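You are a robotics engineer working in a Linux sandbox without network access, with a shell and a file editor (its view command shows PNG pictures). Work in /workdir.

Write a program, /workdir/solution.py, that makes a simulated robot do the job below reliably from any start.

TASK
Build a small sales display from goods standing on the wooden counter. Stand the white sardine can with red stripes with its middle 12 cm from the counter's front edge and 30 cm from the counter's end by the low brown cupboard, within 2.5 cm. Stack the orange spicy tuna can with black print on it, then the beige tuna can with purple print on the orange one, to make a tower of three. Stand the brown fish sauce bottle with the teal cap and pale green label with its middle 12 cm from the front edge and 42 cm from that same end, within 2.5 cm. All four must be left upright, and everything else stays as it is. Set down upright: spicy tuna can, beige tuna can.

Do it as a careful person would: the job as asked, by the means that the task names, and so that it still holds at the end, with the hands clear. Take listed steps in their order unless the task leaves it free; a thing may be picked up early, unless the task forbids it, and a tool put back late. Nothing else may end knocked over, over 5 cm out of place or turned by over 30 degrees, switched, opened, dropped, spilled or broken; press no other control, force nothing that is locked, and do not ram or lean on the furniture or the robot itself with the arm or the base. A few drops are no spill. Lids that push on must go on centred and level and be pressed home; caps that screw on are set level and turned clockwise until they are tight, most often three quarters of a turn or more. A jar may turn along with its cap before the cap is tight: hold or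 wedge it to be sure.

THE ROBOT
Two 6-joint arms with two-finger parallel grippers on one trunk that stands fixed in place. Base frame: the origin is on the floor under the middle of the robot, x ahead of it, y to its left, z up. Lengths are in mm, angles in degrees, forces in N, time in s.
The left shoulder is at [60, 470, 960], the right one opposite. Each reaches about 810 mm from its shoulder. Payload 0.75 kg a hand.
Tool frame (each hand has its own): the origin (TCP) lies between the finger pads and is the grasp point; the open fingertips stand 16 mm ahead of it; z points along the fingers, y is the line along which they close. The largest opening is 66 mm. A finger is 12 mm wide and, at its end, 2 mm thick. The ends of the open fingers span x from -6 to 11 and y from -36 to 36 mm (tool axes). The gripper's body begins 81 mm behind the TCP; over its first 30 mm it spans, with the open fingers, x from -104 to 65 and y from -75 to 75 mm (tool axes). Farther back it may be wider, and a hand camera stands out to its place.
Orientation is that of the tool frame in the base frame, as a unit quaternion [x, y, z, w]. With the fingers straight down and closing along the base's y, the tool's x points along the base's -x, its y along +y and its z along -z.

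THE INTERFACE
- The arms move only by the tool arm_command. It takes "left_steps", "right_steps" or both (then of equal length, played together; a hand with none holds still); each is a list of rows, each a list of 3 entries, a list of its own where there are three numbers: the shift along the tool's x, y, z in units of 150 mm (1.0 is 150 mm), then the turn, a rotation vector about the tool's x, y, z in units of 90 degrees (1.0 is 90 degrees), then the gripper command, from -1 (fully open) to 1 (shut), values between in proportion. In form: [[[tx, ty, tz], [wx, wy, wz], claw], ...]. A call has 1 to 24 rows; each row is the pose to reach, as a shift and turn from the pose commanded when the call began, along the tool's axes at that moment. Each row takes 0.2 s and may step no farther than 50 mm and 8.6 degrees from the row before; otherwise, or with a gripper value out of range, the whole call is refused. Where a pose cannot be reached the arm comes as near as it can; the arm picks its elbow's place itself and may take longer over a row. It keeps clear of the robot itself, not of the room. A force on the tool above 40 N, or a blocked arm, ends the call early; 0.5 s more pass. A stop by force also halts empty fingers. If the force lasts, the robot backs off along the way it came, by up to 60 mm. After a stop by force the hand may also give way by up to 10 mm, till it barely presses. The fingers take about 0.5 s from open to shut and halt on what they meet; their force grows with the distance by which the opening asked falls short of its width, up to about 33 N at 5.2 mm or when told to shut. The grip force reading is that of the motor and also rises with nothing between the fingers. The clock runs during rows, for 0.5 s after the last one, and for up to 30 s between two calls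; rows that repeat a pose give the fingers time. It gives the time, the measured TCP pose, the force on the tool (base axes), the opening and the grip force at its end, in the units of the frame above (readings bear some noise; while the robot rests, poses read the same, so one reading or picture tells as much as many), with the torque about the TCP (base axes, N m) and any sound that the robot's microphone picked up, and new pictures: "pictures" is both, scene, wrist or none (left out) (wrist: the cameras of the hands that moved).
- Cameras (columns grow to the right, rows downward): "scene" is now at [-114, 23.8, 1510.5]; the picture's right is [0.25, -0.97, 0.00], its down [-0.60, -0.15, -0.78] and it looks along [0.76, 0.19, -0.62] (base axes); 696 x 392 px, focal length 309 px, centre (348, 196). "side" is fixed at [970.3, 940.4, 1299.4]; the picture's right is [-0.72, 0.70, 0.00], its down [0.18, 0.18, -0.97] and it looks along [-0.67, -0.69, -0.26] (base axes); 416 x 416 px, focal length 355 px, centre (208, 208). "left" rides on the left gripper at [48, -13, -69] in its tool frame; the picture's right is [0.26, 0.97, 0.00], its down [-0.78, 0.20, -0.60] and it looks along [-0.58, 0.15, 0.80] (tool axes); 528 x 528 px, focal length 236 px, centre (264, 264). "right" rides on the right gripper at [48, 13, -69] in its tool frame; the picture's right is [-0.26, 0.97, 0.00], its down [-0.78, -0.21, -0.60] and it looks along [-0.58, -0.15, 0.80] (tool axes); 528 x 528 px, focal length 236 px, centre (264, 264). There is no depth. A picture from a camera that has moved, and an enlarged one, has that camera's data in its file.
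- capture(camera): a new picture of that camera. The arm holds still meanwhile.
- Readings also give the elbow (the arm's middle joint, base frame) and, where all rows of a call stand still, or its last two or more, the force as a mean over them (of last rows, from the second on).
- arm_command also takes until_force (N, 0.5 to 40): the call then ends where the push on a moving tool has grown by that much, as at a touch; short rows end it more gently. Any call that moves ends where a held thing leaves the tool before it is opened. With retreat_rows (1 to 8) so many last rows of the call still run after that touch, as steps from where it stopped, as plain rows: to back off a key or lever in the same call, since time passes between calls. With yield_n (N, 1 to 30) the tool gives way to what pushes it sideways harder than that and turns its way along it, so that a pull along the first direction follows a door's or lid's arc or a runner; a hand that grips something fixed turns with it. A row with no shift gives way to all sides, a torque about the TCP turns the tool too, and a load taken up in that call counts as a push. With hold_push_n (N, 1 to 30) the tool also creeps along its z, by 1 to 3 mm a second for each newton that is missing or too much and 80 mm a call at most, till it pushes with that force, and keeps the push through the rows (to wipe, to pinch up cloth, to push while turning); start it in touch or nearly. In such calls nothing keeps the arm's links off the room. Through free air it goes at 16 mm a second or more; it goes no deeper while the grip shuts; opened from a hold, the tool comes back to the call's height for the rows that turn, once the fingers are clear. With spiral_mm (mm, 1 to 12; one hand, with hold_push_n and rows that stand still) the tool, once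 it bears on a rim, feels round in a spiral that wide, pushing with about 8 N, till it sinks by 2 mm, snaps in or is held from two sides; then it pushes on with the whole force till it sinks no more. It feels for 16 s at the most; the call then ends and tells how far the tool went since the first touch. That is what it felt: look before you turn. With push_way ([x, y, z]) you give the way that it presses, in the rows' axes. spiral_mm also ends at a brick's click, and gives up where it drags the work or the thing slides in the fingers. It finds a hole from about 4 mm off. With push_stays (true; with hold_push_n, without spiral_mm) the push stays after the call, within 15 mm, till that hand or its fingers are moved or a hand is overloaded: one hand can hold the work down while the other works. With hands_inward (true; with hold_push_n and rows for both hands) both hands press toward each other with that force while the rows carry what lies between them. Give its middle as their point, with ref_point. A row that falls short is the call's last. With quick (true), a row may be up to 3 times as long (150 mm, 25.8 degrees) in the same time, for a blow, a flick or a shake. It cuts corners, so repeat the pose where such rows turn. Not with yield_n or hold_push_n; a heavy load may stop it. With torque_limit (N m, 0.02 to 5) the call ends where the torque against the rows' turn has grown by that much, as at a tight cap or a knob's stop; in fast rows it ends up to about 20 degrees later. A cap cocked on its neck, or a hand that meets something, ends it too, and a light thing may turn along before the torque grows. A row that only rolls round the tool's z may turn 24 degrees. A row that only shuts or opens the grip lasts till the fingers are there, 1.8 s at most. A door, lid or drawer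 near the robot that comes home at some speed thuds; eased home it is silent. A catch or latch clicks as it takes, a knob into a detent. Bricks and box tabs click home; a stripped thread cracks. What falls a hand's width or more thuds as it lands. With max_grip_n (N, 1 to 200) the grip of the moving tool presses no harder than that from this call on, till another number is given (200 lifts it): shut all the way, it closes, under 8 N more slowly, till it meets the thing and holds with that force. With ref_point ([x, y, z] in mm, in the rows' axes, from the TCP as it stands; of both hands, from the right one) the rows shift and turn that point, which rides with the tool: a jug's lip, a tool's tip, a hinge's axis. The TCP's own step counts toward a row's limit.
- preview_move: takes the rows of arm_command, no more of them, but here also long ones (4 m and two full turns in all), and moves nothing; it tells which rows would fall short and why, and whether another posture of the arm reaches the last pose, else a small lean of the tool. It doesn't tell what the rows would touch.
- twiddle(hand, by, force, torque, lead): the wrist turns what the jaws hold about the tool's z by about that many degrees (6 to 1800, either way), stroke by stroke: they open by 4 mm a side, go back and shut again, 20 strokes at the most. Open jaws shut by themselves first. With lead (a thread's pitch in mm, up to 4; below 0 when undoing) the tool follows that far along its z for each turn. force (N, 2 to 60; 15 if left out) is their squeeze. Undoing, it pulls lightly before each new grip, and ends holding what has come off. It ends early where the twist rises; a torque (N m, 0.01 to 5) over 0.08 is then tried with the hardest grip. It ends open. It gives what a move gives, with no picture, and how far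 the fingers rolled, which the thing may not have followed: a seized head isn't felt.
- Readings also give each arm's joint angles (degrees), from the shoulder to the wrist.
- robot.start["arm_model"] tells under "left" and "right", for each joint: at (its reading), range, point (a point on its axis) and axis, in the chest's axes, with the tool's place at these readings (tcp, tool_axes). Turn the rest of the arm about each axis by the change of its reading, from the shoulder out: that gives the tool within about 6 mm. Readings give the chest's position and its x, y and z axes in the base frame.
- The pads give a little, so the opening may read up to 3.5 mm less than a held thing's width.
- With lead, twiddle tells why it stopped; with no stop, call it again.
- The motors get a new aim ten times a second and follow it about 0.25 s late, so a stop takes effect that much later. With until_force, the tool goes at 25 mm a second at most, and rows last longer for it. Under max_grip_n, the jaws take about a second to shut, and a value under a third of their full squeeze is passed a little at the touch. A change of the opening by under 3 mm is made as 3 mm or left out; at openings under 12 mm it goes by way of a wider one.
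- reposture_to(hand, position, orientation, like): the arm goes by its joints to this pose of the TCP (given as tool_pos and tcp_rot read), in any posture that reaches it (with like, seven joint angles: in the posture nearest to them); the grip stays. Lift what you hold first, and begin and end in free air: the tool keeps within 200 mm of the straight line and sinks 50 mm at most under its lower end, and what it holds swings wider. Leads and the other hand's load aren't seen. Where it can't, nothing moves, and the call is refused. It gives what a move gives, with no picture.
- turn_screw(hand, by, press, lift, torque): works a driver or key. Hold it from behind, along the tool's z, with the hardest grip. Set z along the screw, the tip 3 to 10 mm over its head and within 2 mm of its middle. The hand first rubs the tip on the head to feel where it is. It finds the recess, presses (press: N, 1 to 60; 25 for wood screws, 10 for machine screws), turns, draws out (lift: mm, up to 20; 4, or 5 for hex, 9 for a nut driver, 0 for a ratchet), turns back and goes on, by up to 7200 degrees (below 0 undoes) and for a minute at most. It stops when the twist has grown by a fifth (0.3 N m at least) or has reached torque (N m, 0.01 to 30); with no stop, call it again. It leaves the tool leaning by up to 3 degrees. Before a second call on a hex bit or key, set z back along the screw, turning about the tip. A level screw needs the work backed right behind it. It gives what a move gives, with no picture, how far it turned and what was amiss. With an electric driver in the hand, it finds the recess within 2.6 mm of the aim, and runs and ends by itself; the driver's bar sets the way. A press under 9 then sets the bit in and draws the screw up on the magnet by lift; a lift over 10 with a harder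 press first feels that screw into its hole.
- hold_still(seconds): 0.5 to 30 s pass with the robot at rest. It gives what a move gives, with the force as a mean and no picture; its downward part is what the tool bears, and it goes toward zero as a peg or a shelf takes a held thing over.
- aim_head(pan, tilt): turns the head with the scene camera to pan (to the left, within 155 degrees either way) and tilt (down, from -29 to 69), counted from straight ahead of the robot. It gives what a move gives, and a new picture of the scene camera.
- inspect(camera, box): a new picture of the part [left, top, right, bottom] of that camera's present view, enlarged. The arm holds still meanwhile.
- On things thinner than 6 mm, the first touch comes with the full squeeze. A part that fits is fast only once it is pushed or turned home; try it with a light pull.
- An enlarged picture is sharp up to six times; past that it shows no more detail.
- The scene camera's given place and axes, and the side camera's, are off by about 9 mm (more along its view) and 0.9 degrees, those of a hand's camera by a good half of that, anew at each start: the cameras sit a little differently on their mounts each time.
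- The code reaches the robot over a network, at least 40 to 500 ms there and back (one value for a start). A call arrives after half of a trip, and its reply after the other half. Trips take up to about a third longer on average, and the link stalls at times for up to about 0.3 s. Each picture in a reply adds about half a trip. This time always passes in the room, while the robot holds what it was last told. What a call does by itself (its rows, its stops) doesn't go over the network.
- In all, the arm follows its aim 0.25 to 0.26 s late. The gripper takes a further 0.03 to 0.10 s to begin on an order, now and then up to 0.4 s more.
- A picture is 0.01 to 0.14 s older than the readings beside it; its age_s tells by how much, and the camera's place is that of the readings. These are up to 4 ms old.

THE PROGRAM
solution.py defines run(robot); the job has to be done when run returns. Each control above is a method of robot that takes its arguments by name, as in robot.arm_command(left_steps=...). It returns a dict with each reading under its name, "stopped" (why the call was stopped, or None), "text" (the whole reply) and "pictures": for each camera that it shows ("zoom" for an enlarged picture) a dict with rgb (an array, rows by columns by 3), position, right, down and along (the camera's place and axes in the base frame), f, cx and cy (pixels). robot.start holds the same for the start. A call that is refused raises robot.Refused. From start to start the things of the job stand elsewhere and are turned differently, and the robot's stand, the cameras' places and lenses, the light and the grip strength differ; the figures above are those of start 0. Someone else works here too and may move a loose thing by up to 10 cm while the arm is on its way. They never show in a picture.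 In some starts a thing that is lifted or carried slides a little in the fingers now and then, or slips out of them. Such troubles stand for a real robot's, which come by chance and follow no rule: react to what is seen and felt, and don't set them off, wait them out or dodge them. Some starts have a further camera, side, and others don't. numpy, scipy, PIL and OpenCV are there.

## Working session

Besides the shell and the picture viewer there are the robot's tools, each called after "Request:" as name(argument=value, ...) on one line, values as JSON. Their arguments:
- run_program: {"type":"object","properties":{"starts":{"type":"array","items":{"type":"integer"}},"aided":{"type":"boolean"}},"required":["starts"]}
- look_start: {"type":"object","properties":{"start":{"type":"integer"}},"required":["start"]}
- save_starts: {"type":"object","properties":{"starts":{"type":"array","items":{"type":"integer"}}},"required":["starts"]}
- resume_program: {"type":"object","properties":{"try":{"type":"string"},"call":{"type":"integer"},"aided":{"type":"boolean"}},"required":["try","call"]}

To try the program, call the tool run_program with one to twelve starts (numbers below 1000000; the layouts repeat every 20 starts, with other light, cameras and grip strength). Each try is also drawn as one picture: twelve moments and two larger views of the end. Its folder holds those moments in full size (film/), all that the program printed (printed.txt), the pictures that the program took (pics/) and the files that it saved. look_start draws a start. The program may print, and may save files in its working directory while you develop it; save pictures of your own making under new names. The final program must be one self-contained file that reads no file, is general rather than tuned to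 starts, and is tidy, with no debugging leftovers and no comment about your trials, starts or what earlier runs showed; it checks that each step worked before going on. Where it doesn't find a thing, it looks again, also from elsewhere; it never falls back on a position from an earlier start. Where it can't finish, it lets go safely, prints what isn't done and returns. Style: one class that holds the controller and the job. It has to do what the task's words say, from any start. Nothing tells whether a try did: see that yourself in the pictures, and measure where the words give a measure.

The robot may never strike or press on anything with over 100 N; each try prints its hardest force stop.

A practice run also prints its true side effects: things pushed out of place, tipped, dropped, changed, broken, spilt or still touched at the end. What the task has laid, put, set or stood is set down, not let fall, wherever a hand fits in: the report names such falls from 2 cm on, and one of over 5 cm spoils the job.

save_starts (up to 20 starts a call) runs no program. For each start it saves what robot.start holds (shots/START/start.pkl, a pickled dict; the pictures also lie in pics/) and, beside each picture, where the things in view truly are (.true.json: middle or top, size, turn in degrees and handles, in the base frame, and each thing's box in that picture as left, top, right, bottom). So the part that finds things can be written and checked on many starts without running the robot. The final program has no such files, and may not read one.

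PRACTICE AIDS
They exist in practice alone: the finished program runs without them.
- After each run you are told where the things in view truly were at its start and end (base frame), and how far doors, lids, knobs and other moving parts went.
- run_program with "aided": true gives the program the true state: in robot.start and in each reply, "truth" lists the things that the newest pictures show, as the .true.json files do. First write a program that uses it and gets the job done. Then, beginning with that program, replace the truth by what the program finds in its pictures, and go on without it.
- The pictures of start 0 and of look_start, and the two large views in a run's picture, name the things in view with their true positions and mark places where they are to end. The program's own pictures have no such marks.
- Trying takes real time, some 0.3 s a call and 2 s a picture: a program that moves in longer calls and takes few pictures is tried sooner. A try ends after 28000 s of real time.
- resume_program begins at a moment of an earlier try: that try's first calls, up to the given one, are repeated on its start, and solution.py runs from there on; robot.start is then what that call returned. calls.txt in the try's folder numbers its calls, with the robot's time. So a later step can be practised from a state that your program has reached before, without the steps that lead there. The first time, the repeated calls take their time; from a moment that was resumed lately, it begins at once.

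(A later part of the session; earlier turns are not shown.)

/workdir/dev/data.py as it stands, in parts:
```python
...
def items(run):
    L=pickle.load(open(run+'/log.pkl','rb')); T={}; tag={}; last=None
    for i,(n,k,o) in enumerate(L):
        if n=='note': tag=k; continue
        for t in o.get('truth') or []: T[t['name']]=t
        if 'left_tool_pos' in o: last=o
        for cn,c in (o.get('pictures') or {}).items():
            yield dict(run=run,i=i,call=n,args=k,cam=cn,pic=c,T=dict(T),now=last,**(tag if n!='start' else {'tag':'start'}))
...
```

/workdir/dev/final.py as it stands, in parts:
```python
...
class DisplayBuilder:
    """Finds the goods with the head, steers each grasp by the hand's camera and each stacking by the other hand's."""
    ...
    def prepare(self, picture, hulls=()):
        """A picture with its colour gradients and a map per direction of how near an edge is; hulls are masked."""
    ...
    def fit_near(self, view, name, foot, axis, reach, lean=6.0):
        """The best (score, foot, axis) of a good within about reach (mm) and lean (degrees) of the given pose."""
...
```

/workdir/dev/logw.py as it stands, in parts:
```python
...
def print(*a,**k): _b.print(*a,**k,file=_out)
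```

Request:
run_program(starts=[200,201,202,203,204,205,206,207,208,209,210,211])

```text
start 200: the program ran to its end; ended at 532 s after 293 calls; force stops 0; side effects: none; picture: runs/021_start200/film.png
truly, at the start (base frame, mm): sardine can middle [588.0, 199.0, 888.0], turned -134.0 degrees; counter front top [505.0, -319.0, 845.0], turned -90.0 degrees; spicy tuna can middle [460.0, 222.0, 889.0], turned -88.0 degrees; tuna can middle [578.0, -66.0, 889.0], turned -64.0 degrees; fish sauce bottle middle [532.0, -252.0, 930.0], turned -107.0 degrees; fish sauce cap middle [532.0, -252.0, 1011.0], turned -107.0 degrees; refill bottle cap middle [700.0, -225.0, 1033.0], turned -90.0 degrees
truly, at the end (base frame, mm): sardine can middle [497.0, 44.0, 888.0], turned -120.0 degrees; counter front top [505.0, -319.0, 845.0], turned -90.0 degrees; spicy tuna can middle [495.0, 42.0, 975.0], turned -99.0 degrees; tuna can middle [494.0, 42.0, 1063.0], turned -139.0 degrees; fish sauce bottle middle [491.0, -59.0, 930.0], turned -88.0 degrees; fish sauce cap middle [491.0, -59.0, 1011.0], turned -88.0 degrees; refill bottle cap middle [700.0, -225.0, 1033.0], turned -90.0 degrees
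truly, parts that move: top counter drawer slides from 0 (shut) to 475 (open) mm: 0 at the start, 0 to 0 on the way, 0 at the end; ink pad lid turns from 0 (shut) to 180 (open) degrees: 180 at the start, 180 to 180 on the way, 180 at the end; second counter drawer slides from 0 (shut) to 475 (open) mm: 0 at the start, 0 to 0 on the way, 0 at the end; kitchen scale tare button slides from 0 (shut) to 2 (open) mm: -0 at the start, -0 to -0 on the way, -0 at the end; left counter cupboard door turns from 0 (shut) to 108 (open) degrees: 0 at the start, 0 to 0 on the way, 0 at the end
The sardine can is in place.
The spicy tuna can is in place.
The beige tuna can is in place.
The fish sauce bottle is in place.

start 201: the program ran to its end; ended at 353 s after 173 calls; force stops 0; side effects: none; picture: runs/021_start201/film.png
truly, at the start (base frame, mm): sardine can middle [485.0, 122.0, 888.0], turned 88.0 degrees; counter front top [455.0, -319.0, 845.0], turned -90.0 degrees; spicy tuna can middle [376.0, 153.0, 889.0], turned 99.0 degrees; tuna can middle [505.0, -152.0, 889.0], turned 170.0 degrees; fish sauce bottle middle [405.0, -221.0, 930.0], turned -128.0 degrees; fish sauce cap middle [405.0, -221.0, 1011.0], turned -128.0 degrees; refill bottle cap middle [650.0, -225.0, 1033.0], turned -90.0 degrees; empty refill bottle middle [650.0, -225.0, 942.0], turned -90.0 degrees
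truly, at the end (base frame, mm): sardine can middle [454.0, 47.0, 888.0], turned 87.0 degrees; counter front top [455.0, -319.0, 845.0], turned -90.0 degrees; spicy tuna can middle [452.0, 54.0, 975.0], turned 88.0 degrees; tuna can middle [451.0, 57.0, 1063.0], turned 135.0 degrees; fish sauce bottle middle [455.0, -73.0, 930.0], turned -118.0 degrees; refill bottle cap middle [650.0, -225.0, 1033.0], turned -90.0 degrees; fish sauce cap middle [455.0, -73.0, 1011.0], turned -118.0 degrees; empty refill bottle middle [650.0, -225.0, 942.0], turned -90.0 degrees
truly, parts that move: top counter drawer slides from 0 (shut) to 475 (open) mm: 0 at the start, 0 to 0 on the way, 0 at the end; second counter drawer slides from 0 (shut) to 475 (open) mm: 0 at the start, 0 to 0 on the way, 0 at the end; ink pad lid turns from 0 (shut) to 180 (open) degrees: 180 at the start, 180 to 180 on the way, 180 at the end
The sardine can is in place.
The spicy tuna can is in place.
The beige tuna can is in place.
The fish sauce bottle is in place.

start 202: the program ran to its end; ended at 285 s after 172 calls; force stops 0; side effects: none; picture: runs/021_start202/film.png
truly, at the start (base frame, mm): sardine can middle [487.0, 185.0, 888.0], turned -138.0 degrees; counter front top [405.0, -269.0, 845.0], turned -90.0 degrees; spicy tuna can middle [364.0, 214.0, 889.0], turned 63.0 degrees; tuna can middle [460.0, -140.0, 889.0], turned 118.0 degrees; fish sauce bottle middle [352.0, -163.0, 930.0], turned 7.0 degrees; fish sauce cap middle [352.0, -163.0, 1011.0], turned 7.0 degrees; refill bottle cap middle [600.0, -175.0, 1033.0], turned -90.0 degrees; empty refill bottle middle [600.0, -175.0, 942.0], turned -90.0 degrees; coin middle [575.0, 40.0, 846.0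], turned -90.0 degrees; credit slip middle [600.0, -78.0, 846.0], its own corners [[535.0, -114.0, 845.0], [662.0, -118.0, 845.0], [665.0, -42.0, 845.0], [538.0, -38.0, 845.0]], 100% lying open; credit slip pad middle [605.0, 170.0, 849.0], turned -93.0 degrees; coin middle [630.0, 0.0, 846.0], turned -40.0 degrees
truly, at the end (base frame, mm): sardine can middle [399.0, 94.0, 888.0], turned -122.0 degrees; counter front top [405.0, -269.0, 845.0], turned -90.0 degrees; spicy tuna can middle [397.0, 92.0, 975.0], turned 39.0 degrees; tuna can middle [395.0, 94.0, 1063.0], turned 153.0 degrees; fish sauce bottle middle [403.0, -24.0, 930.0], turned 9.0 degrees; refill bottle cap middle [600.0, -175.0, 1033.0], turned -90.0 degrees; fish sauce cap middle [403.0, -24.0, 1011.0], turned 9.0 degrees; empty refill bottle middle [600.0, -175.0, 942.0], turned -90.0 degrees; kitchen scale tare button middle [569.0, -505.0, 864.0], slid to -0.0 (shut 0.0, open 2.0); soy sauce cap middle [580.0, -715.0, 1033.0], turned -160.0 degrees; calculator middle [630.0, 320.0, 855.0], turned -86.0 degrees
truly, parts that move: kitchen scale tare button slides from 0 (shut) to 2 (open) mm: -0 at the start, -0 to -0 on the way, -0 at the end; top counter drawer slides from 0 (shut) to 475 (open) mm: 0 at the start, 0 to 0 on the way, 0 at the end; ink pad lid turns from 0 (shut) to 180 (open) degrees: 180 at the start, 180 to 180 on the way, 180 at the end; second counter drawer slides from 0 (shut) to 475 (open) mm: 0 at the start, 0 to 0 on the way, 0 at the end
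The sardine can is in place.
The spicy tuna can is in place.
The beige tuna can is in place.
The fish sauce bottle is in place.

start 203: the program ran to its end; ended at 271 s after 166 calls; force stops 0; side effects: none; picture: runs/021_start203/film.png
truly, at the start (base frame, mm): sardine can middle [488.0, 136.0, 888.0], turned 133.0 degrees; counter front top [455.0, -369.0, 845.0], turned -90.0 degrees; spicy tuna can middle [374.0, 175.0, 889.0], turned -122.0 degrees; tuna can middle [466.0, -126.0, 889.0], turned 131.0 degrees; fish sauce bottle middle [542.0, -255.0, 930.0], turned -173.0 degrees; fish sauce cap middle [542.0, -255.0, 1011.0], turned -173.0 degrees; refill bottle cap middle [650.0, -275.0, 1033.0], turned -90.0 degrees; coin middle [625.0, -60.0, 846.0], turned -90.0 degrees
truly, at the end (base frame, mm): sardine can middle [450.0, 2.0, 888.0], turned -130.0 degrees; counter front top [455.0, -369.0, 845.0], turned -90.0 degrees; spicy tuna can middle [450.0, 6.0, 975.0], turned -134.0 degrees; tuna can middle [450.0, 1.0, 1063.0], turned 143.0 degrees; fish sauce bottle middle [448.0, -118.0, 930.0], turned -154.0 degrees; fish sauce cap middle [448.0, -118.0, 1011.0], turned -154.0 degrees; refill bottle cap middle [650.0, -275.0, 1033.0], turned -90.0 degrees; empty refill bottle middle [650.0, -275.0, 942.0], turned -90.0 degrees
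truly, parts that move: top counter drawer slides from 0 (shut) to 475 (open) mm: 0 at the start, 0 to 0 on the way, 0 at the end; ink pad lid turns from 0 (shut) to 180 (open) degrees: 180 at the start, 180 to 180 on the way, 180 at the end; second counter drawer slides from 0 (shut) to 475 (open) mm: 0 at the start, 0 to 0 on the way, 0 at the end
The sardine can is in place.
The spicy tuna can is in place.
The beige tuna can is in place.
The fish sauce bottle is in place.

start 204: the program ran to its end; ended at 288 s after 173 calls; force stops 0; side effects: none; picture: runs/021_start204/film.png
truly, at the start (base frame, mm): sardine can middle [527.0, 214.0, 888.0], turned 108.0 degrees; counter front top [455.0, -269.0, 845.0], turned -90.0 degrees; spicy tuna can middle [420.0, 235.0, 889.0], turned -16.0 degrees; tuna can middle [505.0, -168.0, 889.0], turned 157.0 degrees; fish sauce bottle middle [407.0, -207.0, 930.0], turned 79.0 degrees; fish sauce cap middle [407.0, -207.0, 1011.0], turned 79.0 degrees; refill bottle cap middle [650.0, -175.0, 1033.0], turned -90.0 degrees; coin middle [625.0, 40.0, 846.0], turned -90.0 degrees; empty refill bottle middle [650.0, -175.0, 942.0], turned -90.0 degrees; credit slip pad middle [655.0, 170.0, 849.0], turned -93.0 degrees; credit slip middle [650.0, -78.0, 846.0], its own corners [[585.0, -114.0, 845.0], [712.0, -118.0, 845.0], [715.0, -42.0, 845.0], [588.0, -38.0, 845.0]], 100% lying open
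truly, at the end (base frame, mm): sardine can middle [452.0, 101.0, 888.0], turned 121.0 degrees; counter front top [455.0, -269.0, 845.0], turned -90.0 degrees; spicy tuna can middle [456.0, 99.0, 975.0], turned -28.0 degrees; tuna can middle [458.0, 101.0, 1063.0], turned -166.0 degrees; fish sauce bottle middle [453.0, -18.0, 930.0], turned 94.0 degrees; refill bottle cap middle [650.0, -175.0, 1033.0], turned -90.0 degrees; fish sauce cap middle [453.0, -18.0, 1011.0], turned 94.0 degrees; empty refill bottle middle [650.0, -175.0, 942.0], turned -90.0 degrees
truly, parts that move: kitchen scale tare button slides from 0 (shut) to 2 (open) mm: -0 at the start, -0 to -0 on the way, -0 at the end; top counter drawer slides from 0 (shut) to 475 (open) mm: 0 at the start, 0 to 0 on the way, 0 at the end; ink pad lid turns from 0 (shut) to 180 (open) degrees: 180 at the start, 180 to 180 on the way, 180 at the end; second counter drawer slides from 0 (shut) to 475 (open) mm: 0 at the start, 0 to 0 on the way, 0 at the end
The sardine can is in place.
The spicy tuna can is in place.
The beige tuna can is in place.
The fish sauce bottle is in place.

start 205: the program ran to its end; ended at 240 s after 154 calls; force stops 0; side effects: none; picture: runs/021_start205/film.png
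truly, at the start (base frame, mm): sardine can middle [497.0, 197.0, 888.0], turned -53.0 degrees; counter front top [405.0, -319.0, 845.0], turned -90.0 degrees; spicy tuna can middle [371.0, 207.0, 889.0], turned 79.0 degrees; tuna can middle [476.0, -104.0, 889.0], turned 35.0 degrees; fish sauce bottle middle [336.0, -257.0, 930.0], turned -53.0 degrees; fish sauce cap middle [336.0, -257.0, 1011.0], turned -53.0 degrees; refill bottle cap middle [600.0, -225.0, 1033.0], turned -90.0 degrees; coin middle [575.0, -10.0, 846.0], turned -90.0 degrees; empty refill bottle middle [600.0, -225.0, 942.0], turned -90.0 degrees; credit slip pad middle [605.0, 120.0, 849.0], turned -93.0 degrees; credit slip middle [600.0, -128.0, 846.0], its own corners [[535.0, -164.0, 845.0], [662.0, -168.0, 845.0], [665.0, -92.0, 845.0], [538.0, -88.0, 845.0]], 100% lying open; calculator middle [630.0, 270.0, 855.0], turned -86.0 degrees; coin middle [630.0, -50.0, 846.0], turned -40.0 degrees
truly, at the end (base frame, mm): sardine can middle [400.0, 53.0, 888.0], turned -54.0 degrees; counter front top [405.0, -319.0, 845.0], turned -90.0 degrees; spicy tuna can middle [400.0, 53.0, 975.0], turned 69.0 degrees; tuna can middle [399.0, 53.0, 1063.0], turned 69.0 degrees; fish sauce bottle middle [396.0, -69.0, 930.0], turned -39.0 degrees; refill bottle cap middle [600.0, -225.0, 1033.0], turned -90.0 degrees; fish sauce cap middle [396.0, -69.0, 1011.0], turned -39.0 degrees; empty refill bottle middle [600.0, -225.0, 942.0], turned -90.0 degrees; rice scoop middle [670.0, -340.0, 866.0], turned 2.0 degrees
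truly, parts that move: kitchen scale tare button slides from 0 (shut) to 2 (open) mm: -0 at the start, -0 to -0 on the way, -0 at the end; top counter drawer slides from 0 (shut) to 475 (open) mm: 0 at the start, 0 to 0 on the way, 0 at the end; ink pad lid turns from 0 (shut) to 180 (open) degrees: 180 at the start, 180 to 180 on the way, 180 at the end; second counter drawer slides from 0 (shut) to 475 (open) mm: 0 at the start, 0 to 0 on the way, 0 at the end; left counter cupboard door turns from 0 (shut) to 108 (open) degrees: 0 at the start, 0 to 0 on the way, 0 at the end
The sardine can is in place.
The spicy tuna can is in place.
The beige tuna can is in place.
The fish sauce bottle is in place.

start 206: the program ran to its end; ended at 354 s after 198 calls; force stops 0; side effects: none; picture: runs/021_start206/film.png
truly, at the start (base frame, mm): sardine can middle [471.0, 231.0, 888.0], turned 40.0 degrees; counter front top [405.0, -319.0, 845.0], turned -90.0 degrees; spicy tuna can middle [361.0, 192.0, 889.0], turned 6.0 degrees; tuna can middle [447.0, -141.0, 889.0], turned 83.0 degrees; fish sauce bottle middle [462.0, -242.0, 930.0], turned 42.0 degrees; fish sauce cap middle [462.0, -242.0, 1011.0], turned 42.0 degrees; refill bottle cap middle [600.0, -225.0, 1033.0], turned -90.0 degrees; credit slip pad middle [605.0, 120.0, 849.0], turned -93.0 degrees; empty refill bottle middle [600.0, -225.0, 942.0], turned -90.0 degrees; coin middle [575.0, -10.0, 846.0], turned -90.0 degrees; calculator middle [630.0, 270.0, 855.0], turned -86.0 degrees; credit slip middle [600.0, -128.0, 846.0], its own corners [[535.0, -164.0, 845.0], [662.0, -168.0, 845.0], [665.0, -92.0, 845.0], [538.0, -88.0, 845.0]], 100% lying open
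truly, at the end (base frame, mm): sardine can middle [395.0, 57.0, 888.0], turned 65.0 degrees; counter front top [405.0, -319.0, 845.0], turned -90.0 degrees; spicy tuna can middle [395.0, 57.0, 975.0], turned 2.0 degrees; tuna can middle [398.0, 54.0, 1063.0], turned 129.0 degrees; fish sauce bottle middle [410.0, -71.0, 930.0], turned 62.0 degrees; refill bottle cap middle [600.0, -225.0, 1033.0], turned -90.0 degrees; fish sauce cap middle [410.0, -71.0, 1011.0], turned 62.0 degrees; empty refill bottle middle [600.0, -225.0, 942.0], turned -90.0 degrees; calculator middle [630.0, 270.0, 855.0], turned -86.0 degrees
truly, parts that move: kitchen scale tare button slides from 0 (shut) to 2 (open) mm: -0 at the start, -0 to -0 on the way, -0 at the end; top counter drawer slides from 0 (shut) to 475 (open) mm: 0 at the start, 0 to 0 on the way, 0 at the end; ink pad lid turns from 0 (shut) to 180 (open) degrees: 180 at the start, 180 to 180 on the way, 180 at the end; cash box key turns from 0 (shut) to 90 (open) degrees: 0 at the start, 0 to 0 on the way, 0 at the end; second counter drawer slides from 0 (shut) to 475 (open) mm: 0 at the start, 0 to 0 on the way, 0 at the end
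The sardine can is in place.
The spicy tuna can is in place.
The beige tuna can is in place.
The fish sauce bottle is in place.

start 207: the program ran to its end; ended at 247 s after 145 calls; force stops 0; side effects: none; picture: runs/021_start207/film.png
truly, at the start (base frame, mm): sardine can middle [506.0, 207.0, 888.0], turned 0.0 degrees; counter front top [455.0, -269.0, 845.0], turned -90.0 degrees; spicy tuna can middle [383.0, 208.0, 889.0], turned 54.0 degrees; tuna can middle [503.0, -219.0, 889.0], turned -87.0 degrees; fish sauce bottle middle [410.0, -149.0, 930.0], turned 14.0 degrees; fish sauce cap middle [410.0, -149.0, 1011.0], turned 14.0 degrees; refill bottle cap middle [650.0, -175.0, 1033.0], turned -90.0 degrees; empty refill bottle middle [650.0, -175.0, 942.0], turned -90.0 degrees; coin middle [625.0, 40.0, 846.0], turned -90.0 degrees; credit slip pad middle [655.0, 170.0, 849.0], turned -93.0 degrees; credit slip middle [650.0, -78.0, 846.0], its own corners [[585.0, -114.0, 845.0], [712.0, -118.0, 845.0], [715.0, -42.0, 845.0], [588.0, -38.0, 845.0]], 100% lying open
truly, at the end (base frame, mm): sardine can middle [456.0, 107.0, 888.0], turned 35.0 degrees; counter front top [455.0, -269.0, 845.0], turned -90.0 degrees; spicy tuna can middle [455.0, 106.0, 975.0], turned 48.0 degrees; tuna can middle [456.0, 105.0, 1063.0], turned -80.0 degrees; fish sauce bottle middle [448.0, -22.0, 930.0], turned 19.0 degrees; refill bottle cap middle [650.0, -175.0, 1033.0], turned -90.0 degrees; fish sauce cap middle [448.0, -22.0, 1011.0], turned 19.0 degrees; empty refill bottle middle [650.0, -175.0, 942.0], turned -90.0 degrees; kitchen scale tare button middle [619.0, -505.0, 864.0], slid to -0.0 (shut 0.0, open 2.0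)
truly, parts that move: kitchen scale tare button slides from 0 (shut) to 2 (open) mm: -0 at the start, -0 to -0 on the way, -0 at the end; top counter drawer slides from 0 (shut) to 475 (open) mm: 0 at the start, 0 to 0 on the way, 0 at the end; second counter drawer slides from 0 (shut) to 475 (open) mm: 0 at the start, 0 to 0 on the way, 0 at the end
The sardine can is in place.
The spicy tuna can is in place.
The beige tuna can is in place.
The fish sauce bottle is in place.

start 208: the program ran to its end; ended at 290 s after 190 calls; force stops 0; side effects: none; picture: runs/021_start208/film.png
truly, at the start (base frame, mm): sardine can middle [506.0, 157.0, 888.0], turned 106.0 degrees; counter front top [455.0, -319.0, 845.0], turned -90.0 degrees; spicy tuna can middle [397.0, 152.0, 889.0], turned -18.0 degrees; tuna can middle [531.0, -68.0, 889.0], turned -98.0 degrees; fish sauce bottle middle [501.0, -255.0, 930.0], turned 160.0 degrees; fish sauce cap middle [501.0, -255.0, 1011.0], turned 160.0 degrees; refill bottle cap middle [650.0, -225.0, 1033.0], turned -90.0 degrees; empty refill bottle middle [650.0, -225.0, 942.0], turned -90.0 degrees; coin middle [625.0, -10.0, 846.0], turned -90.0 degrees
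truly, at the end (base frame, mm): sardine can middle [448.0, 47.0, 888.0], turned 121.0 degrees; counter front top [455.0, -319.0, 845.0], turned -90.0 degrees; spicy tuna can middle [450.0, 48.0, 975.0], turned -22.0 degrees; tuna can middle [445.0, 49.0, 1063.0], turned -86.0 degrees; fish sauce bottle middle [442.0, -74.0, 930.0], turned 180.0 degrees; refill bottle cap middle [650.0, -225.0, 1033.0], turned -90.0 degrees; fish sauce cap middle [442.0, -74.0, 1011.0], turned 180.0 degrees; empty refill bottle middle [650.0, -225.0, 942.0], turned -90.0 degrees
truly, parts that move: top counter drawer slides from 0 (shut) to 475 (open) mm: 0 at the start, 0 to 0 on the way, 0 at the end; second counter drawer slides from 0 (shut) to 475 (open) mm: 0 at the start, 0 to 0 on the way, 0 at the end
The sardine can is in place.
The spicy tuna can is in place.
The beige tuna can is in place.
The fish sauce bottle is in place.

start 209: the program ran to its end; ended at 403 s after 200 calls; force stops 0; side effects: none; picture: runs/021_start209/film.png
truly, at the start (base frame, mm): sardine can middle [520.0, 165.0, 888.0], turned -114.0 degrees; counter front top [455.0, -319.0, 845.0], turned -90.0 degrees; spicy tuna can middle [405.0, 188.0, 889.0], turned -2.0 degrees; tuna can middle [510.0, -185.0, 889.0], turned 80.0 degrees; fish sauce bottle middle [413.0, -205.0, 930.0], turned -79.0 degrees; fish sauce cap middle [413.0, -205.0, 1011.0], turned -79.0 degrees; refill bottle cap middle [650.0, -225.0, 1033.0], turned -90.0 degrees; credit slip pad middle [655.0, 120.0, 849.0], turned -93.0 degrees; empty refill bottle middle [650.0, -225.0, 942.0], turned -90.0 degrees; coin middle [625.0, -10.0, 846.0], turned -90.0 degrees
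truly, at the end (base frame, mm): sardine can middle [448.0, 53.0, 888.0], turned -119.0 degrees; counter front top [455.0, -319.0, 845.0], turned -90.0 degrees; spicy tuna can middle [449.0, 52.0, 975.0], turned -13.0 degrees; tuna can middle [449.0, 49.0, 1063.0], turned 104.0 degrees; fish sauce bottle middle [444.0, -67.0, 930.0], turned -72.0 degrees; refill bottle cap middle [650.0, -225.0, 1033.0], turned -90.0 degrees; fish sauce cap middle [444.0, -67.0, 1011.0], turned -72.0 degrees; empty refill bottle middle [650.0, -225.0, 942.0], turned -90.0 degrees
truly, parts that move: top counter drawer slides from 0 (shut) to 475 (open) mm: 0 at the start, 0 to 0 on the way, 0 at the end; ink pad lid turns from 0 (shut) to 180 (open) degrees: 180 at the start, 180 to 180 on the way, 180 at the end; second counter drawer slides from 0 (shut) to 475 (open) mm: 0 at the start, 0 to 0 on the way, 0 at the end; kitchen scale tare button slides from 0 (shut) to 2 (open) mm: -0 at the start, -0 to -0 on the way, -0 at the end
The sardine can is in place.
The spicy tuna can is in place.
The beige tuna can is in place.
The fish sauce bottle is in place.

start 210: the program ran to its end; ended at 267 s after 151 calls; force stops 0; side effects: none; picture: runs/021_start210/film.png
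truly, at the start (base frame, mm): sardine can middle [499.0, 168.0, 888.0], turned -63.0 degrees; counter front top [455.0, -319.0, 845.0], turned -90.0 degrees; spicy tuna can middle [374.0, 205.0, 889.0], turned 173.0 degrees; tuna can middle [490.0, -173.0, 889.0], turned 119.0 degrees; fish sauce bottle middle [387.0, -223.0, 930.0], turned 129.0 degrees; fish sauce cap middle [387.0, -223.0, 1011.0], turned 129.0 degrees; refill bottle cap middle [650.0, -225.0, 1033.0], turned -90.0 degrees; empty refill bottle middle [650.0, -225.0, 942.0], turned -90.0 degrees; coin middle [625.0, -10.0, 846.0], turned -90.0 degrees
truly, at the end (base frame, mm): sardine can middle [448.0, 40.0, 888.0], turned -62.0 degrees; counter front top [455.0, -319.0, 845.0], turned -90.0 degrees; spicy tuna can middle [448.0, 39.0, 975.0], turned 178.0 degrees; tuna can middle [446.0, 37.0, 1063.0], turned -135.0 degrees; fish sauce bottle middle [436.0, -69.0, 930.0], turned 139.0 degrees; refill bottle cap middle [650.0, -225.0, 1033.0], turned -90.0 degrees; fish sauce cap middle [436.0, -69.0, 1011.0], turned 139.0 degrees; empty refill bottle middle [650.0, -225.0, 942.0], turned -90.0 degrees
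truly, parts that move: top counter drawer slides from 0 (shut) to 475 (open) mm: 0 at the start, 0 to 0 on the way, 0 at the end; ink pad lid turns from 0 (shut) to 180 (open) degrees: 180 at the start, 180 to 180 on the way, 180 at the end; second counter drawer slides from 0 (shut) to 475 (open) mm: 0 at the start, 0 to 0 on the way, 0 at the end
The sardine can is in place.
The spicy tuna can is in place.
The beige tuna can is in place.
The fish sauce bottle is in place.

start 211: the program ran to its end; ended at 241 s after 155 calls; force stops 0; side effects: none; picture: runs/021_start211/film.png
truly, at the start (base frame, mm): sardine can middle [425.0, 217.0, 888.0], turned 172.0 degrees; counter front top [355.0, -319.0, 845.0], turned -90.0 degrees; spicy tuna can middle [270.0, 193.0, 889.0], turned -124.0 degrees; tuna can middle [401.0, -107.0, 889.0], turned -50.0 degrees; fish sauce bottle middle [394.0, -256.0, 930.0], turned 155.0 degrees; fish sauce cap middle [394.0, -256.0, 1011.0], turned 155.0 degrees; refill bottle cap middle [550.0, -225.0, 1033.0], turned -90.0 degrees; empty refill bottle middle [550.0, -225.0, 942.0], turned -90.0 degrees; calculator middle [580.0, 270.0, 855.0], turned -86.0 degrees; credit slip pad middle [555.0, 120.0, 849.0], turned -93.0 degrees; coin middle [525.0, -10.0, 846.0], turned -90.0 degrees; credit slip middle [550.0, -128.0, 846.0], its own corners [[485.0, -164.0, 845.0], [612.0, -168.0, 845.0], [615.0, -92.0, 845.0], [488.0, -88.0, 845.0]], 100% lying open; coin middle [580.0, -50.0, 846.0], turned -40.0 degrees; rubber stamp middle [685.0, 150.0, 884.0], turned -90.0 degrees; top counter drawer middle [489.0, 88.0, 731.0], slid to 0.0 (shut 0.0, open 475.0); coin middle [630.0, 5.0, 846.0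], turned 10.0 degrees
truly, at the end (base frame, mm): sardine can middle [345.0, 50.0, 888.0], turned 161.0 degrees; counter front top [355.0, -319.0, 845.0], turned -90.0 degrees; spicy tuna can middle [346.0, 56.0, 975.0], turned -136.0 degrees; tuna can middle [346.0, 55.0, 1063.0], turned 0.0 degrees; fish sauce bottle middle [356.0, -65.0, 930.0], turned 177.0 degrees; refill bottle cap middle [550.0, -225.0, 1033.0], turned -90.0 degrees; empty refill bottle middle [550.0, -225.0, 942.0], turned -90.0 degrees; fish sauce cap middle [356.0, -65.0, 1011.0], turned 177.0 degrees; rice scoop middle [620.0, -340.0, 866.0], turned 2.0 degrees; calculator middle [580.0, 270.0, 855.0], turned -86.0 degrees; kitchen scale middle [605.0, -500.0, 854.0], turned -90.0 degrees
truly, parts that move: top counter drawer slides from 0 (shut) to 475 (open) mm: 0 at the start, 0 to 0 on the way, 0 at the end; kitchen scale tare button slides from 0 (shut) to 2 (open) mm: -0 at the start, -0 to -0 on the way, -0 at the end; ink pad lid turns from 0 (shut) to 180 (open) degrees: 180 at the start, 180 to 180 on the way, 180 at the end; second counter drawer slides from 0 (shut) to 475 (open) mm: 0 at the start, 0 to 0 on the way, 0 at the end
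The sardine can is in place.
The spicy tuna can is in place.
The beige tuna can is in place.
The fish sauce bottle is in place.
```

View /workdir/runs/021_start200/film.png

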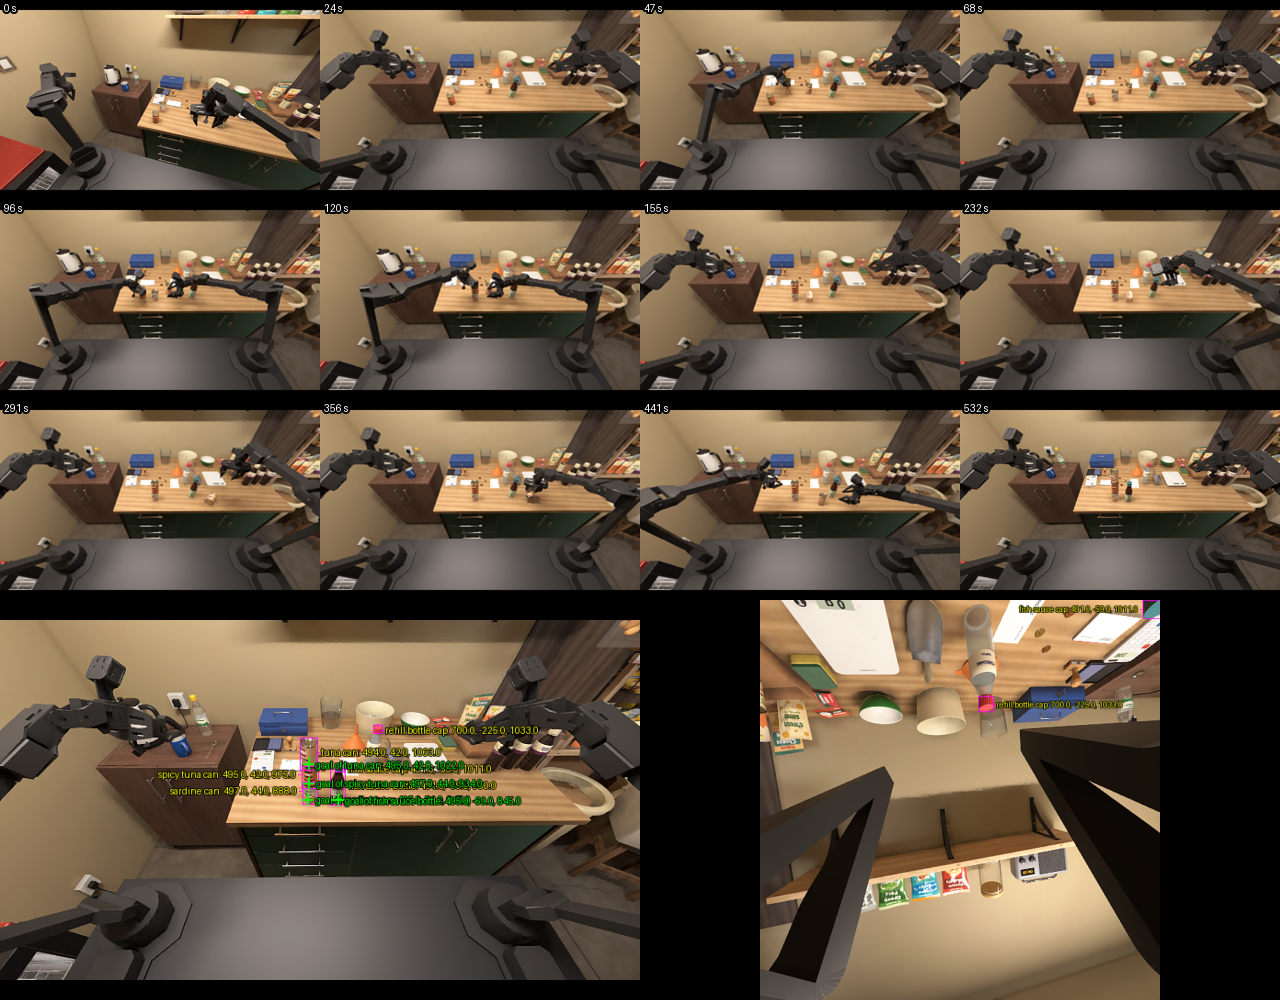

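```bash
cd /workdir; ls runs/021_start200 runs/021_start200/pics | head -30; cat runs/021_start200/printed.txt; head -3 runs/021_start200/calls.txt; f=$(ls runs/021_start200/pics/*.json | sed -n 12p); echo $f; cat $f | head -c 900; echo; for d in runs/021_*; do echo $d $(ls $d/pics/*.png | wc -l) $(grep -c . $d/calls.txt); done; cat dev/mont.py
```

```text
runs/021_start200:
calls.txt
film
film.png
pics
printed.txt
solution.py

runs/021_start200/pics:
000_left.json
000_left.png
000_right.json
000_right.png
000_scene.json
000_scene.png
000_side.json
000_side.png
004_left.json
004_left.png
008_right.json
008_right.png
009_scene.json
009_scene.png
010_zoom.json
010_zoom.png
011_zoom.json
011_zoom.png
012_zoom.json
012_zoom.png
013_zoom.json
The sardine can is in place.
The spicy tuna can is in place.
The beige tuna can is in place.
The fish sauce bottle is in place.
1 4.4 s arm_command
2 8.5 s arm_command
3 8.6 s capture
runs/021_start200/pics/014_zoom.json
{"position": [-118.5, 0.0, 1497.0], "right": [0.001, -1.0, 0.0], "down": [-0.7304, -0.0007, -0.683], "along": [0.683, 0.0007, -0.7304], "f": 1219.5, "cx": 253.0, "cy": 324.5, "age_s": 0.042}
runs/021_start200 135 293
runs/021_start201 85 173
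runs/021_start202 85 172
runs/021_start203 84 166
runs/021_start204 82 173
runs/021_start205 75 154
runs/021_start206 98 198
runs/021_start207 73 145
runs/021_start208 92 190
runs/021_start209 96 200
runs/021_start210 74 151
runs/021_start211 76 155
import sys
from PIL import Image, ImageDraw
out,cols=sys.argv[1],int(sys.argv[2]); fs=sys.argv[3:]
sc=1.0
if fs[0].replace('.','').isdigit(): sc=float(fs[0]); fs=fs[1:]
ims=[Image.open(f).convert('RGB') for f in fs]
ims=[i.resize((int(i.width*sc),int(i.height*sc)),Image.LANCZOS) if sc!=1 else i for i in ims]
w=max(i.width for i in ims);h=max(i.height for i in ims)
W=Image.new('RGB',(w*cols,h*((len(ims)+cols-1)//cols)))
for j,(i,f) in enumerate(zip(ims,fs)):
    ImageDraw.Draw(i).text((3,3),f[-28:],fill=(0,255,255)); W.paste(i,((j%cols)*w,(j//cols)*h))
W.save(out)
```

```bash
cd /workdir/runs/021_start200; awk '{printf "%s:%s:%s  ", $1,$2,substr($4,1,3)} END{print ""}' calls.txt | fold -w 230 | sed -n 4,12p; ls pics/*.png | sed 's/pics.//;s/.png//' | tr '\n' ' '
```

```text
55:88.1:cap  56:90.8:arm  57:90.9:cap  58:92.6:arm  59:92.7:cap  60:96.0:arm  61:96.0:cap  62:98.9:arm  63:98.9:cap  64:101.8:arm  65:101.8:cap  66:103.0:cap  67:103.4:ins  68:107.3:arm  69:107.4:ins  70:109.5:arm  71:110.4:arm  7
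2:110.5:ins  73:113.4:arm  74:113.4:ins  75:115.8:arm  76:115.9:ins  77:118.9:arm  78:120.5:arm  79:121.8:arm  80:125.4:arm  81:129.6:arm  82:129.7:ins  83:130.4:ins  84:131.0:ins  85:131.7:ins  86:137.0:arm  87:137.0:cap  88:142.
4:arm  89:142.5:cap  90:146.3:arm  91:146.4:cap  92:148.0:arm  93:152.2:arm  94:155.3:arm  95:155.4:ins  96:156.0:ins  97:156.7:ins  98:157.4:ins  99:158.2:ins  100:159.3:ins  101:164.3:ins  102:182.0:arm  103:186.7:arm  104:186.8
:cap  105:193.4:arm  106:198.2:arm  107:198.3:ins  108:198.8:ins  109:199.5:ins  110:200.0:ins  111:232.2:arm  112:237.0:arm  113:237.0:cap  114:240.5:arm  115:240.5:cap  116:242.6:arm  117:243.7:arm  118:244.9:arm  119:246.0:arm 
 120:246.1:cap  121:248.1:arm  122:249.1:arm  123:249.2:cap  124:251.9:arm  125:252.0:cap  126:254.3:arm  127:254.3:cap  128:257.7:arm  129:257.8:cap  130:259.9:arm  131:259.9:cap  132:264.2:arm  133:264.2:cap  134:266.4:arm  135:
267.7:arm  136:269.1:arm  137:270.4:arm  138:271.9:arm  139:273.7:arm  140:275.4:arm  141:277.0:arm  142:280.9:arm  143:284.9:arm  144:284.9:ins  145:285.6:ins  146:286.2:ins  147:286.9:ins  148:291.0:arm  149:294.4:arm  150:294.4
:cap  151:297.8:arm  152:297.9:cap  153:300.0:arm  154:300.0:cap  155:302.1:arm  156:302.1:cap  157:305.1:arm  158:305.2:cap  159:308.2:arm  160:310.1:arm  161:312.3:arm  162:313.4:arm  163:316.9:arm  164:320.2:arm  165:320.3:ins 
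 166:321.0:ins  167:321.6:ins  168:322.3:ins  169:334.8:arm  170:338.0:arm  171:338.0:cap  172:341.3:arm  173:341.4:cap  174:343.4:arm  175:343.5:cap  176:345.6:arm  177:345.6:cap  178:348.4:arm  179:348.5:cap  180:350.8:arm  181:
350.8:cap  182:355.6:arm  183:358.9:arm  184:359.0:cap  185:362.4:arm  186:363.7:arm  187:365.1:arm  188:366.4:arm  189:367.8:arm  190:369.6:arm  191:371.1:arm  192:372.5:arm  193:375.4:arm  194:375.5:ins  195:376.1:ins  196:376.7
000_left 000_right 000_scene 000_side 004_left 008_right 009_scene 010_zoom 011_zoom 012_zoom 013_zoom 014_zoom 017_left 020_left 025_left 029_left 032_left 034_left 037_left 039_left 052_zoom 053_zoom 054_zoom 055_zoom 058_right 060_left 063_left 065_left 067_left 070_left 072_left 075_left 077_left 080_left 081_right 082_zoom 085_zoom 088_zoom 091_zoom 093_zoom 101_zoom 102_zoom 103_zoom 104_zoom 107_left 109_right 112_right 117_zoom 118_zoom 119_zoom 120_zoom 121_zoom 122_zoom 123_zoom 128_right 132_zoom 133_zoom 134_zoom 135_zoom 139_right 141_right 147_right 150_right 152_right 154_right 156_right 159_right 161_right 173_zoom 174_zoom 175_zoom 176_zoom 180_right 182_right 184_right 186_right 188_right 196_zoom 197_zoom 198_zoom 199_zoom 203_right 205_right 207_right 209_right 211_right 213_right 217_right 228_zoom 229_zoom 230_zoom 231_zoom 234_right 236_right 238_right 240_right 242_right 244_right 246_right 248_right 258_zoom 259_zoom 260_zoom 261_zoom 263_left 266_right 268_right 270_right 272_right 274_right 276_right 278_right 280_right 282_right 283_left 285_zoom 287_zoom 289_zoom 295_zoom 296_zoom 297_zoom 298_zoom 301_right 303_right 306_right 308_right 310_right 312_right 314_right 316_right 318_right 330_zoom 331_zoom 332_zoom 333_zoom 
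```

```bash
cd /workdir/runs/021_start200/pics; python3 /workdir/dev/mont.py /tmp/m200.png 4 0.7 103_zoom.png 104_zoom.png 107_left.png 109_right.png 112_right.png 120_zoom.png 121_zoom.png 128_right.png
```

```text
(no output)
```

View /tmp/m200.png

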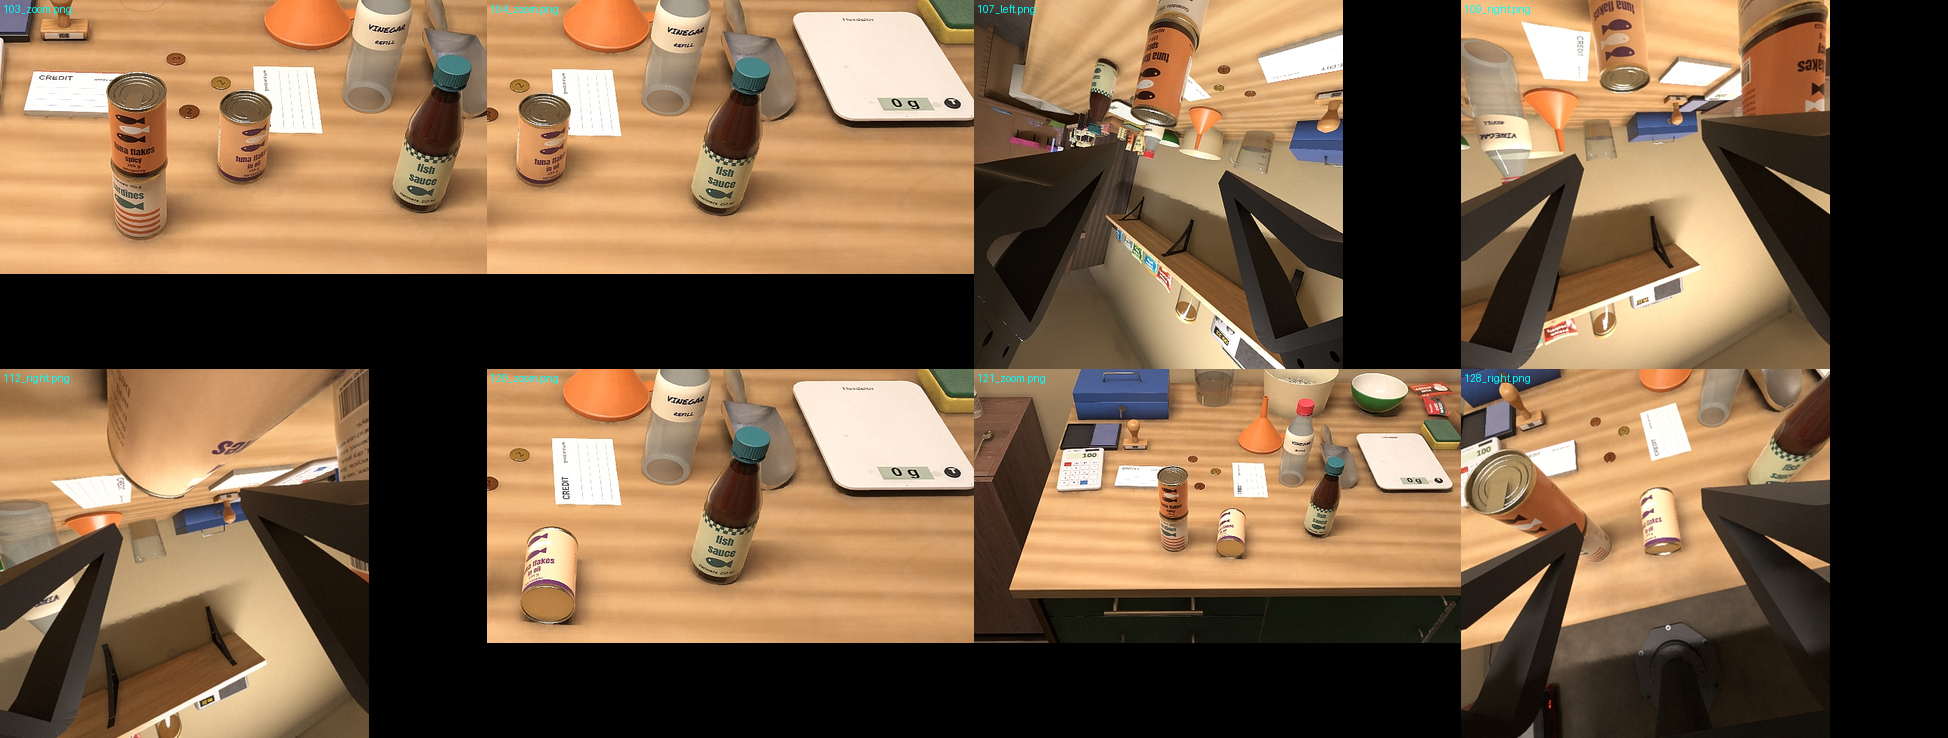

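```bash
cd /workdir/dev; cat > /tmp/t200.py <<'E'
import sys,json,numpy as np,cv2
sys.path.insert(0,'/workdir/dev')
import final as F
from PIL import Image
class R: start={}
B=F.DisplayBuilder(R())
np.set_printoptions(precision=2,suppress=True)
def load(n):
    p='/workdir/runs/021_start200/pics/'+n
    j=json.load(open(p+'.json')); v={k:(np.array(x) if isinstance(x,list) else x) for k,x in j.items()}
    v['rgb']=np.array(Image.open(p+'.png').convert('RGB')); v['fingers']=[]; return B.prepare(v)
for n in ('109_right','112_right'):
    v=load(n); print(n,v['position'],v['along'])
v=load('109_right'); print('first',B.fit_near(v,F.TUNA,np.array([578,-66,845.]),F.UP,48.,7.))
print('spicy',B.fit_near(v,F.SPICY,np.array([497,44,932.]),F.UP,48.,7.))
v=load('112_right')
for x in (460,480,500,520):
    print('second',x,B.fit_near(v,F.TUNA,np.array([x,-66,845.]),F.UP,30.,12.))
v=load('121_zoom')
print('lying',B.fit_near(v,F.TUNA,np.array([470,-60,872.]),np.array([1.,0,0]),48.,7.))
print('sardine',B.fit_near(v,F.SARDINE,np.array([497,44,845.]),F.UP,30.,2.))
E
python3 /tmp/t200.py; cd /workdir/runs/021_start200; ls film; python3 /workdir/dev/mont.py /tmp/m200b.png 2 1.3 pics/109_right.png pics/112_right.png
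```

```text
109_right [ 393.3 -136.7 1011.1] [0.97 0.22 0.08]
112_right [ 446.5 -124.1  913.1] [0.98 0.16 0.08]
first (np.float64(0.7150233327198764), array([574.43, -84.56, 822.05]), array([ 0.06, -0.07,  1.  ]))
spicy (np.float64(0.43760856165876977), array([501.16,  22.15, 926.7 ]), array([ 0.07, -0.08,  0.99]))
second 460 (np.float64(0.1803070952419761), array([465.75, -76.75, 822.26]), array([ 0.16, -0.05,  0.99]))
second 480 (np.float64(0.28200957687223094), array([496.29, -72.72, 816.69]), array([ 0.16, -0.06,  0.98]))
second 500 (np.float64(0.24248254606679384), array([510.93, -59.03, 813.5 ]), array([ 0.08, -0.09,  0.99]))
second 520 (np.float64(0.273267498532663), array([520.75, -56.12, 873.52]), array([-0.12,  0.2 ,  0.97]))
lying (np.float64(0.5949167898296432), array([460.88, -71.91, 866.46]), array([ 0.99, -0.11,  0.01]))
sardine (np.float64(0.5477777734850318), array([497.12,  38.22, 846.37]), array([-0., -0.,  1.]))
00_0s.png
01_24s.png
02_47s.png
03_68s.png
04_96s.png
05_120s.png
06_155s.png
07_232s.png
08_291s.png
09_356s.png
10_441s.png
11_532s.png
```

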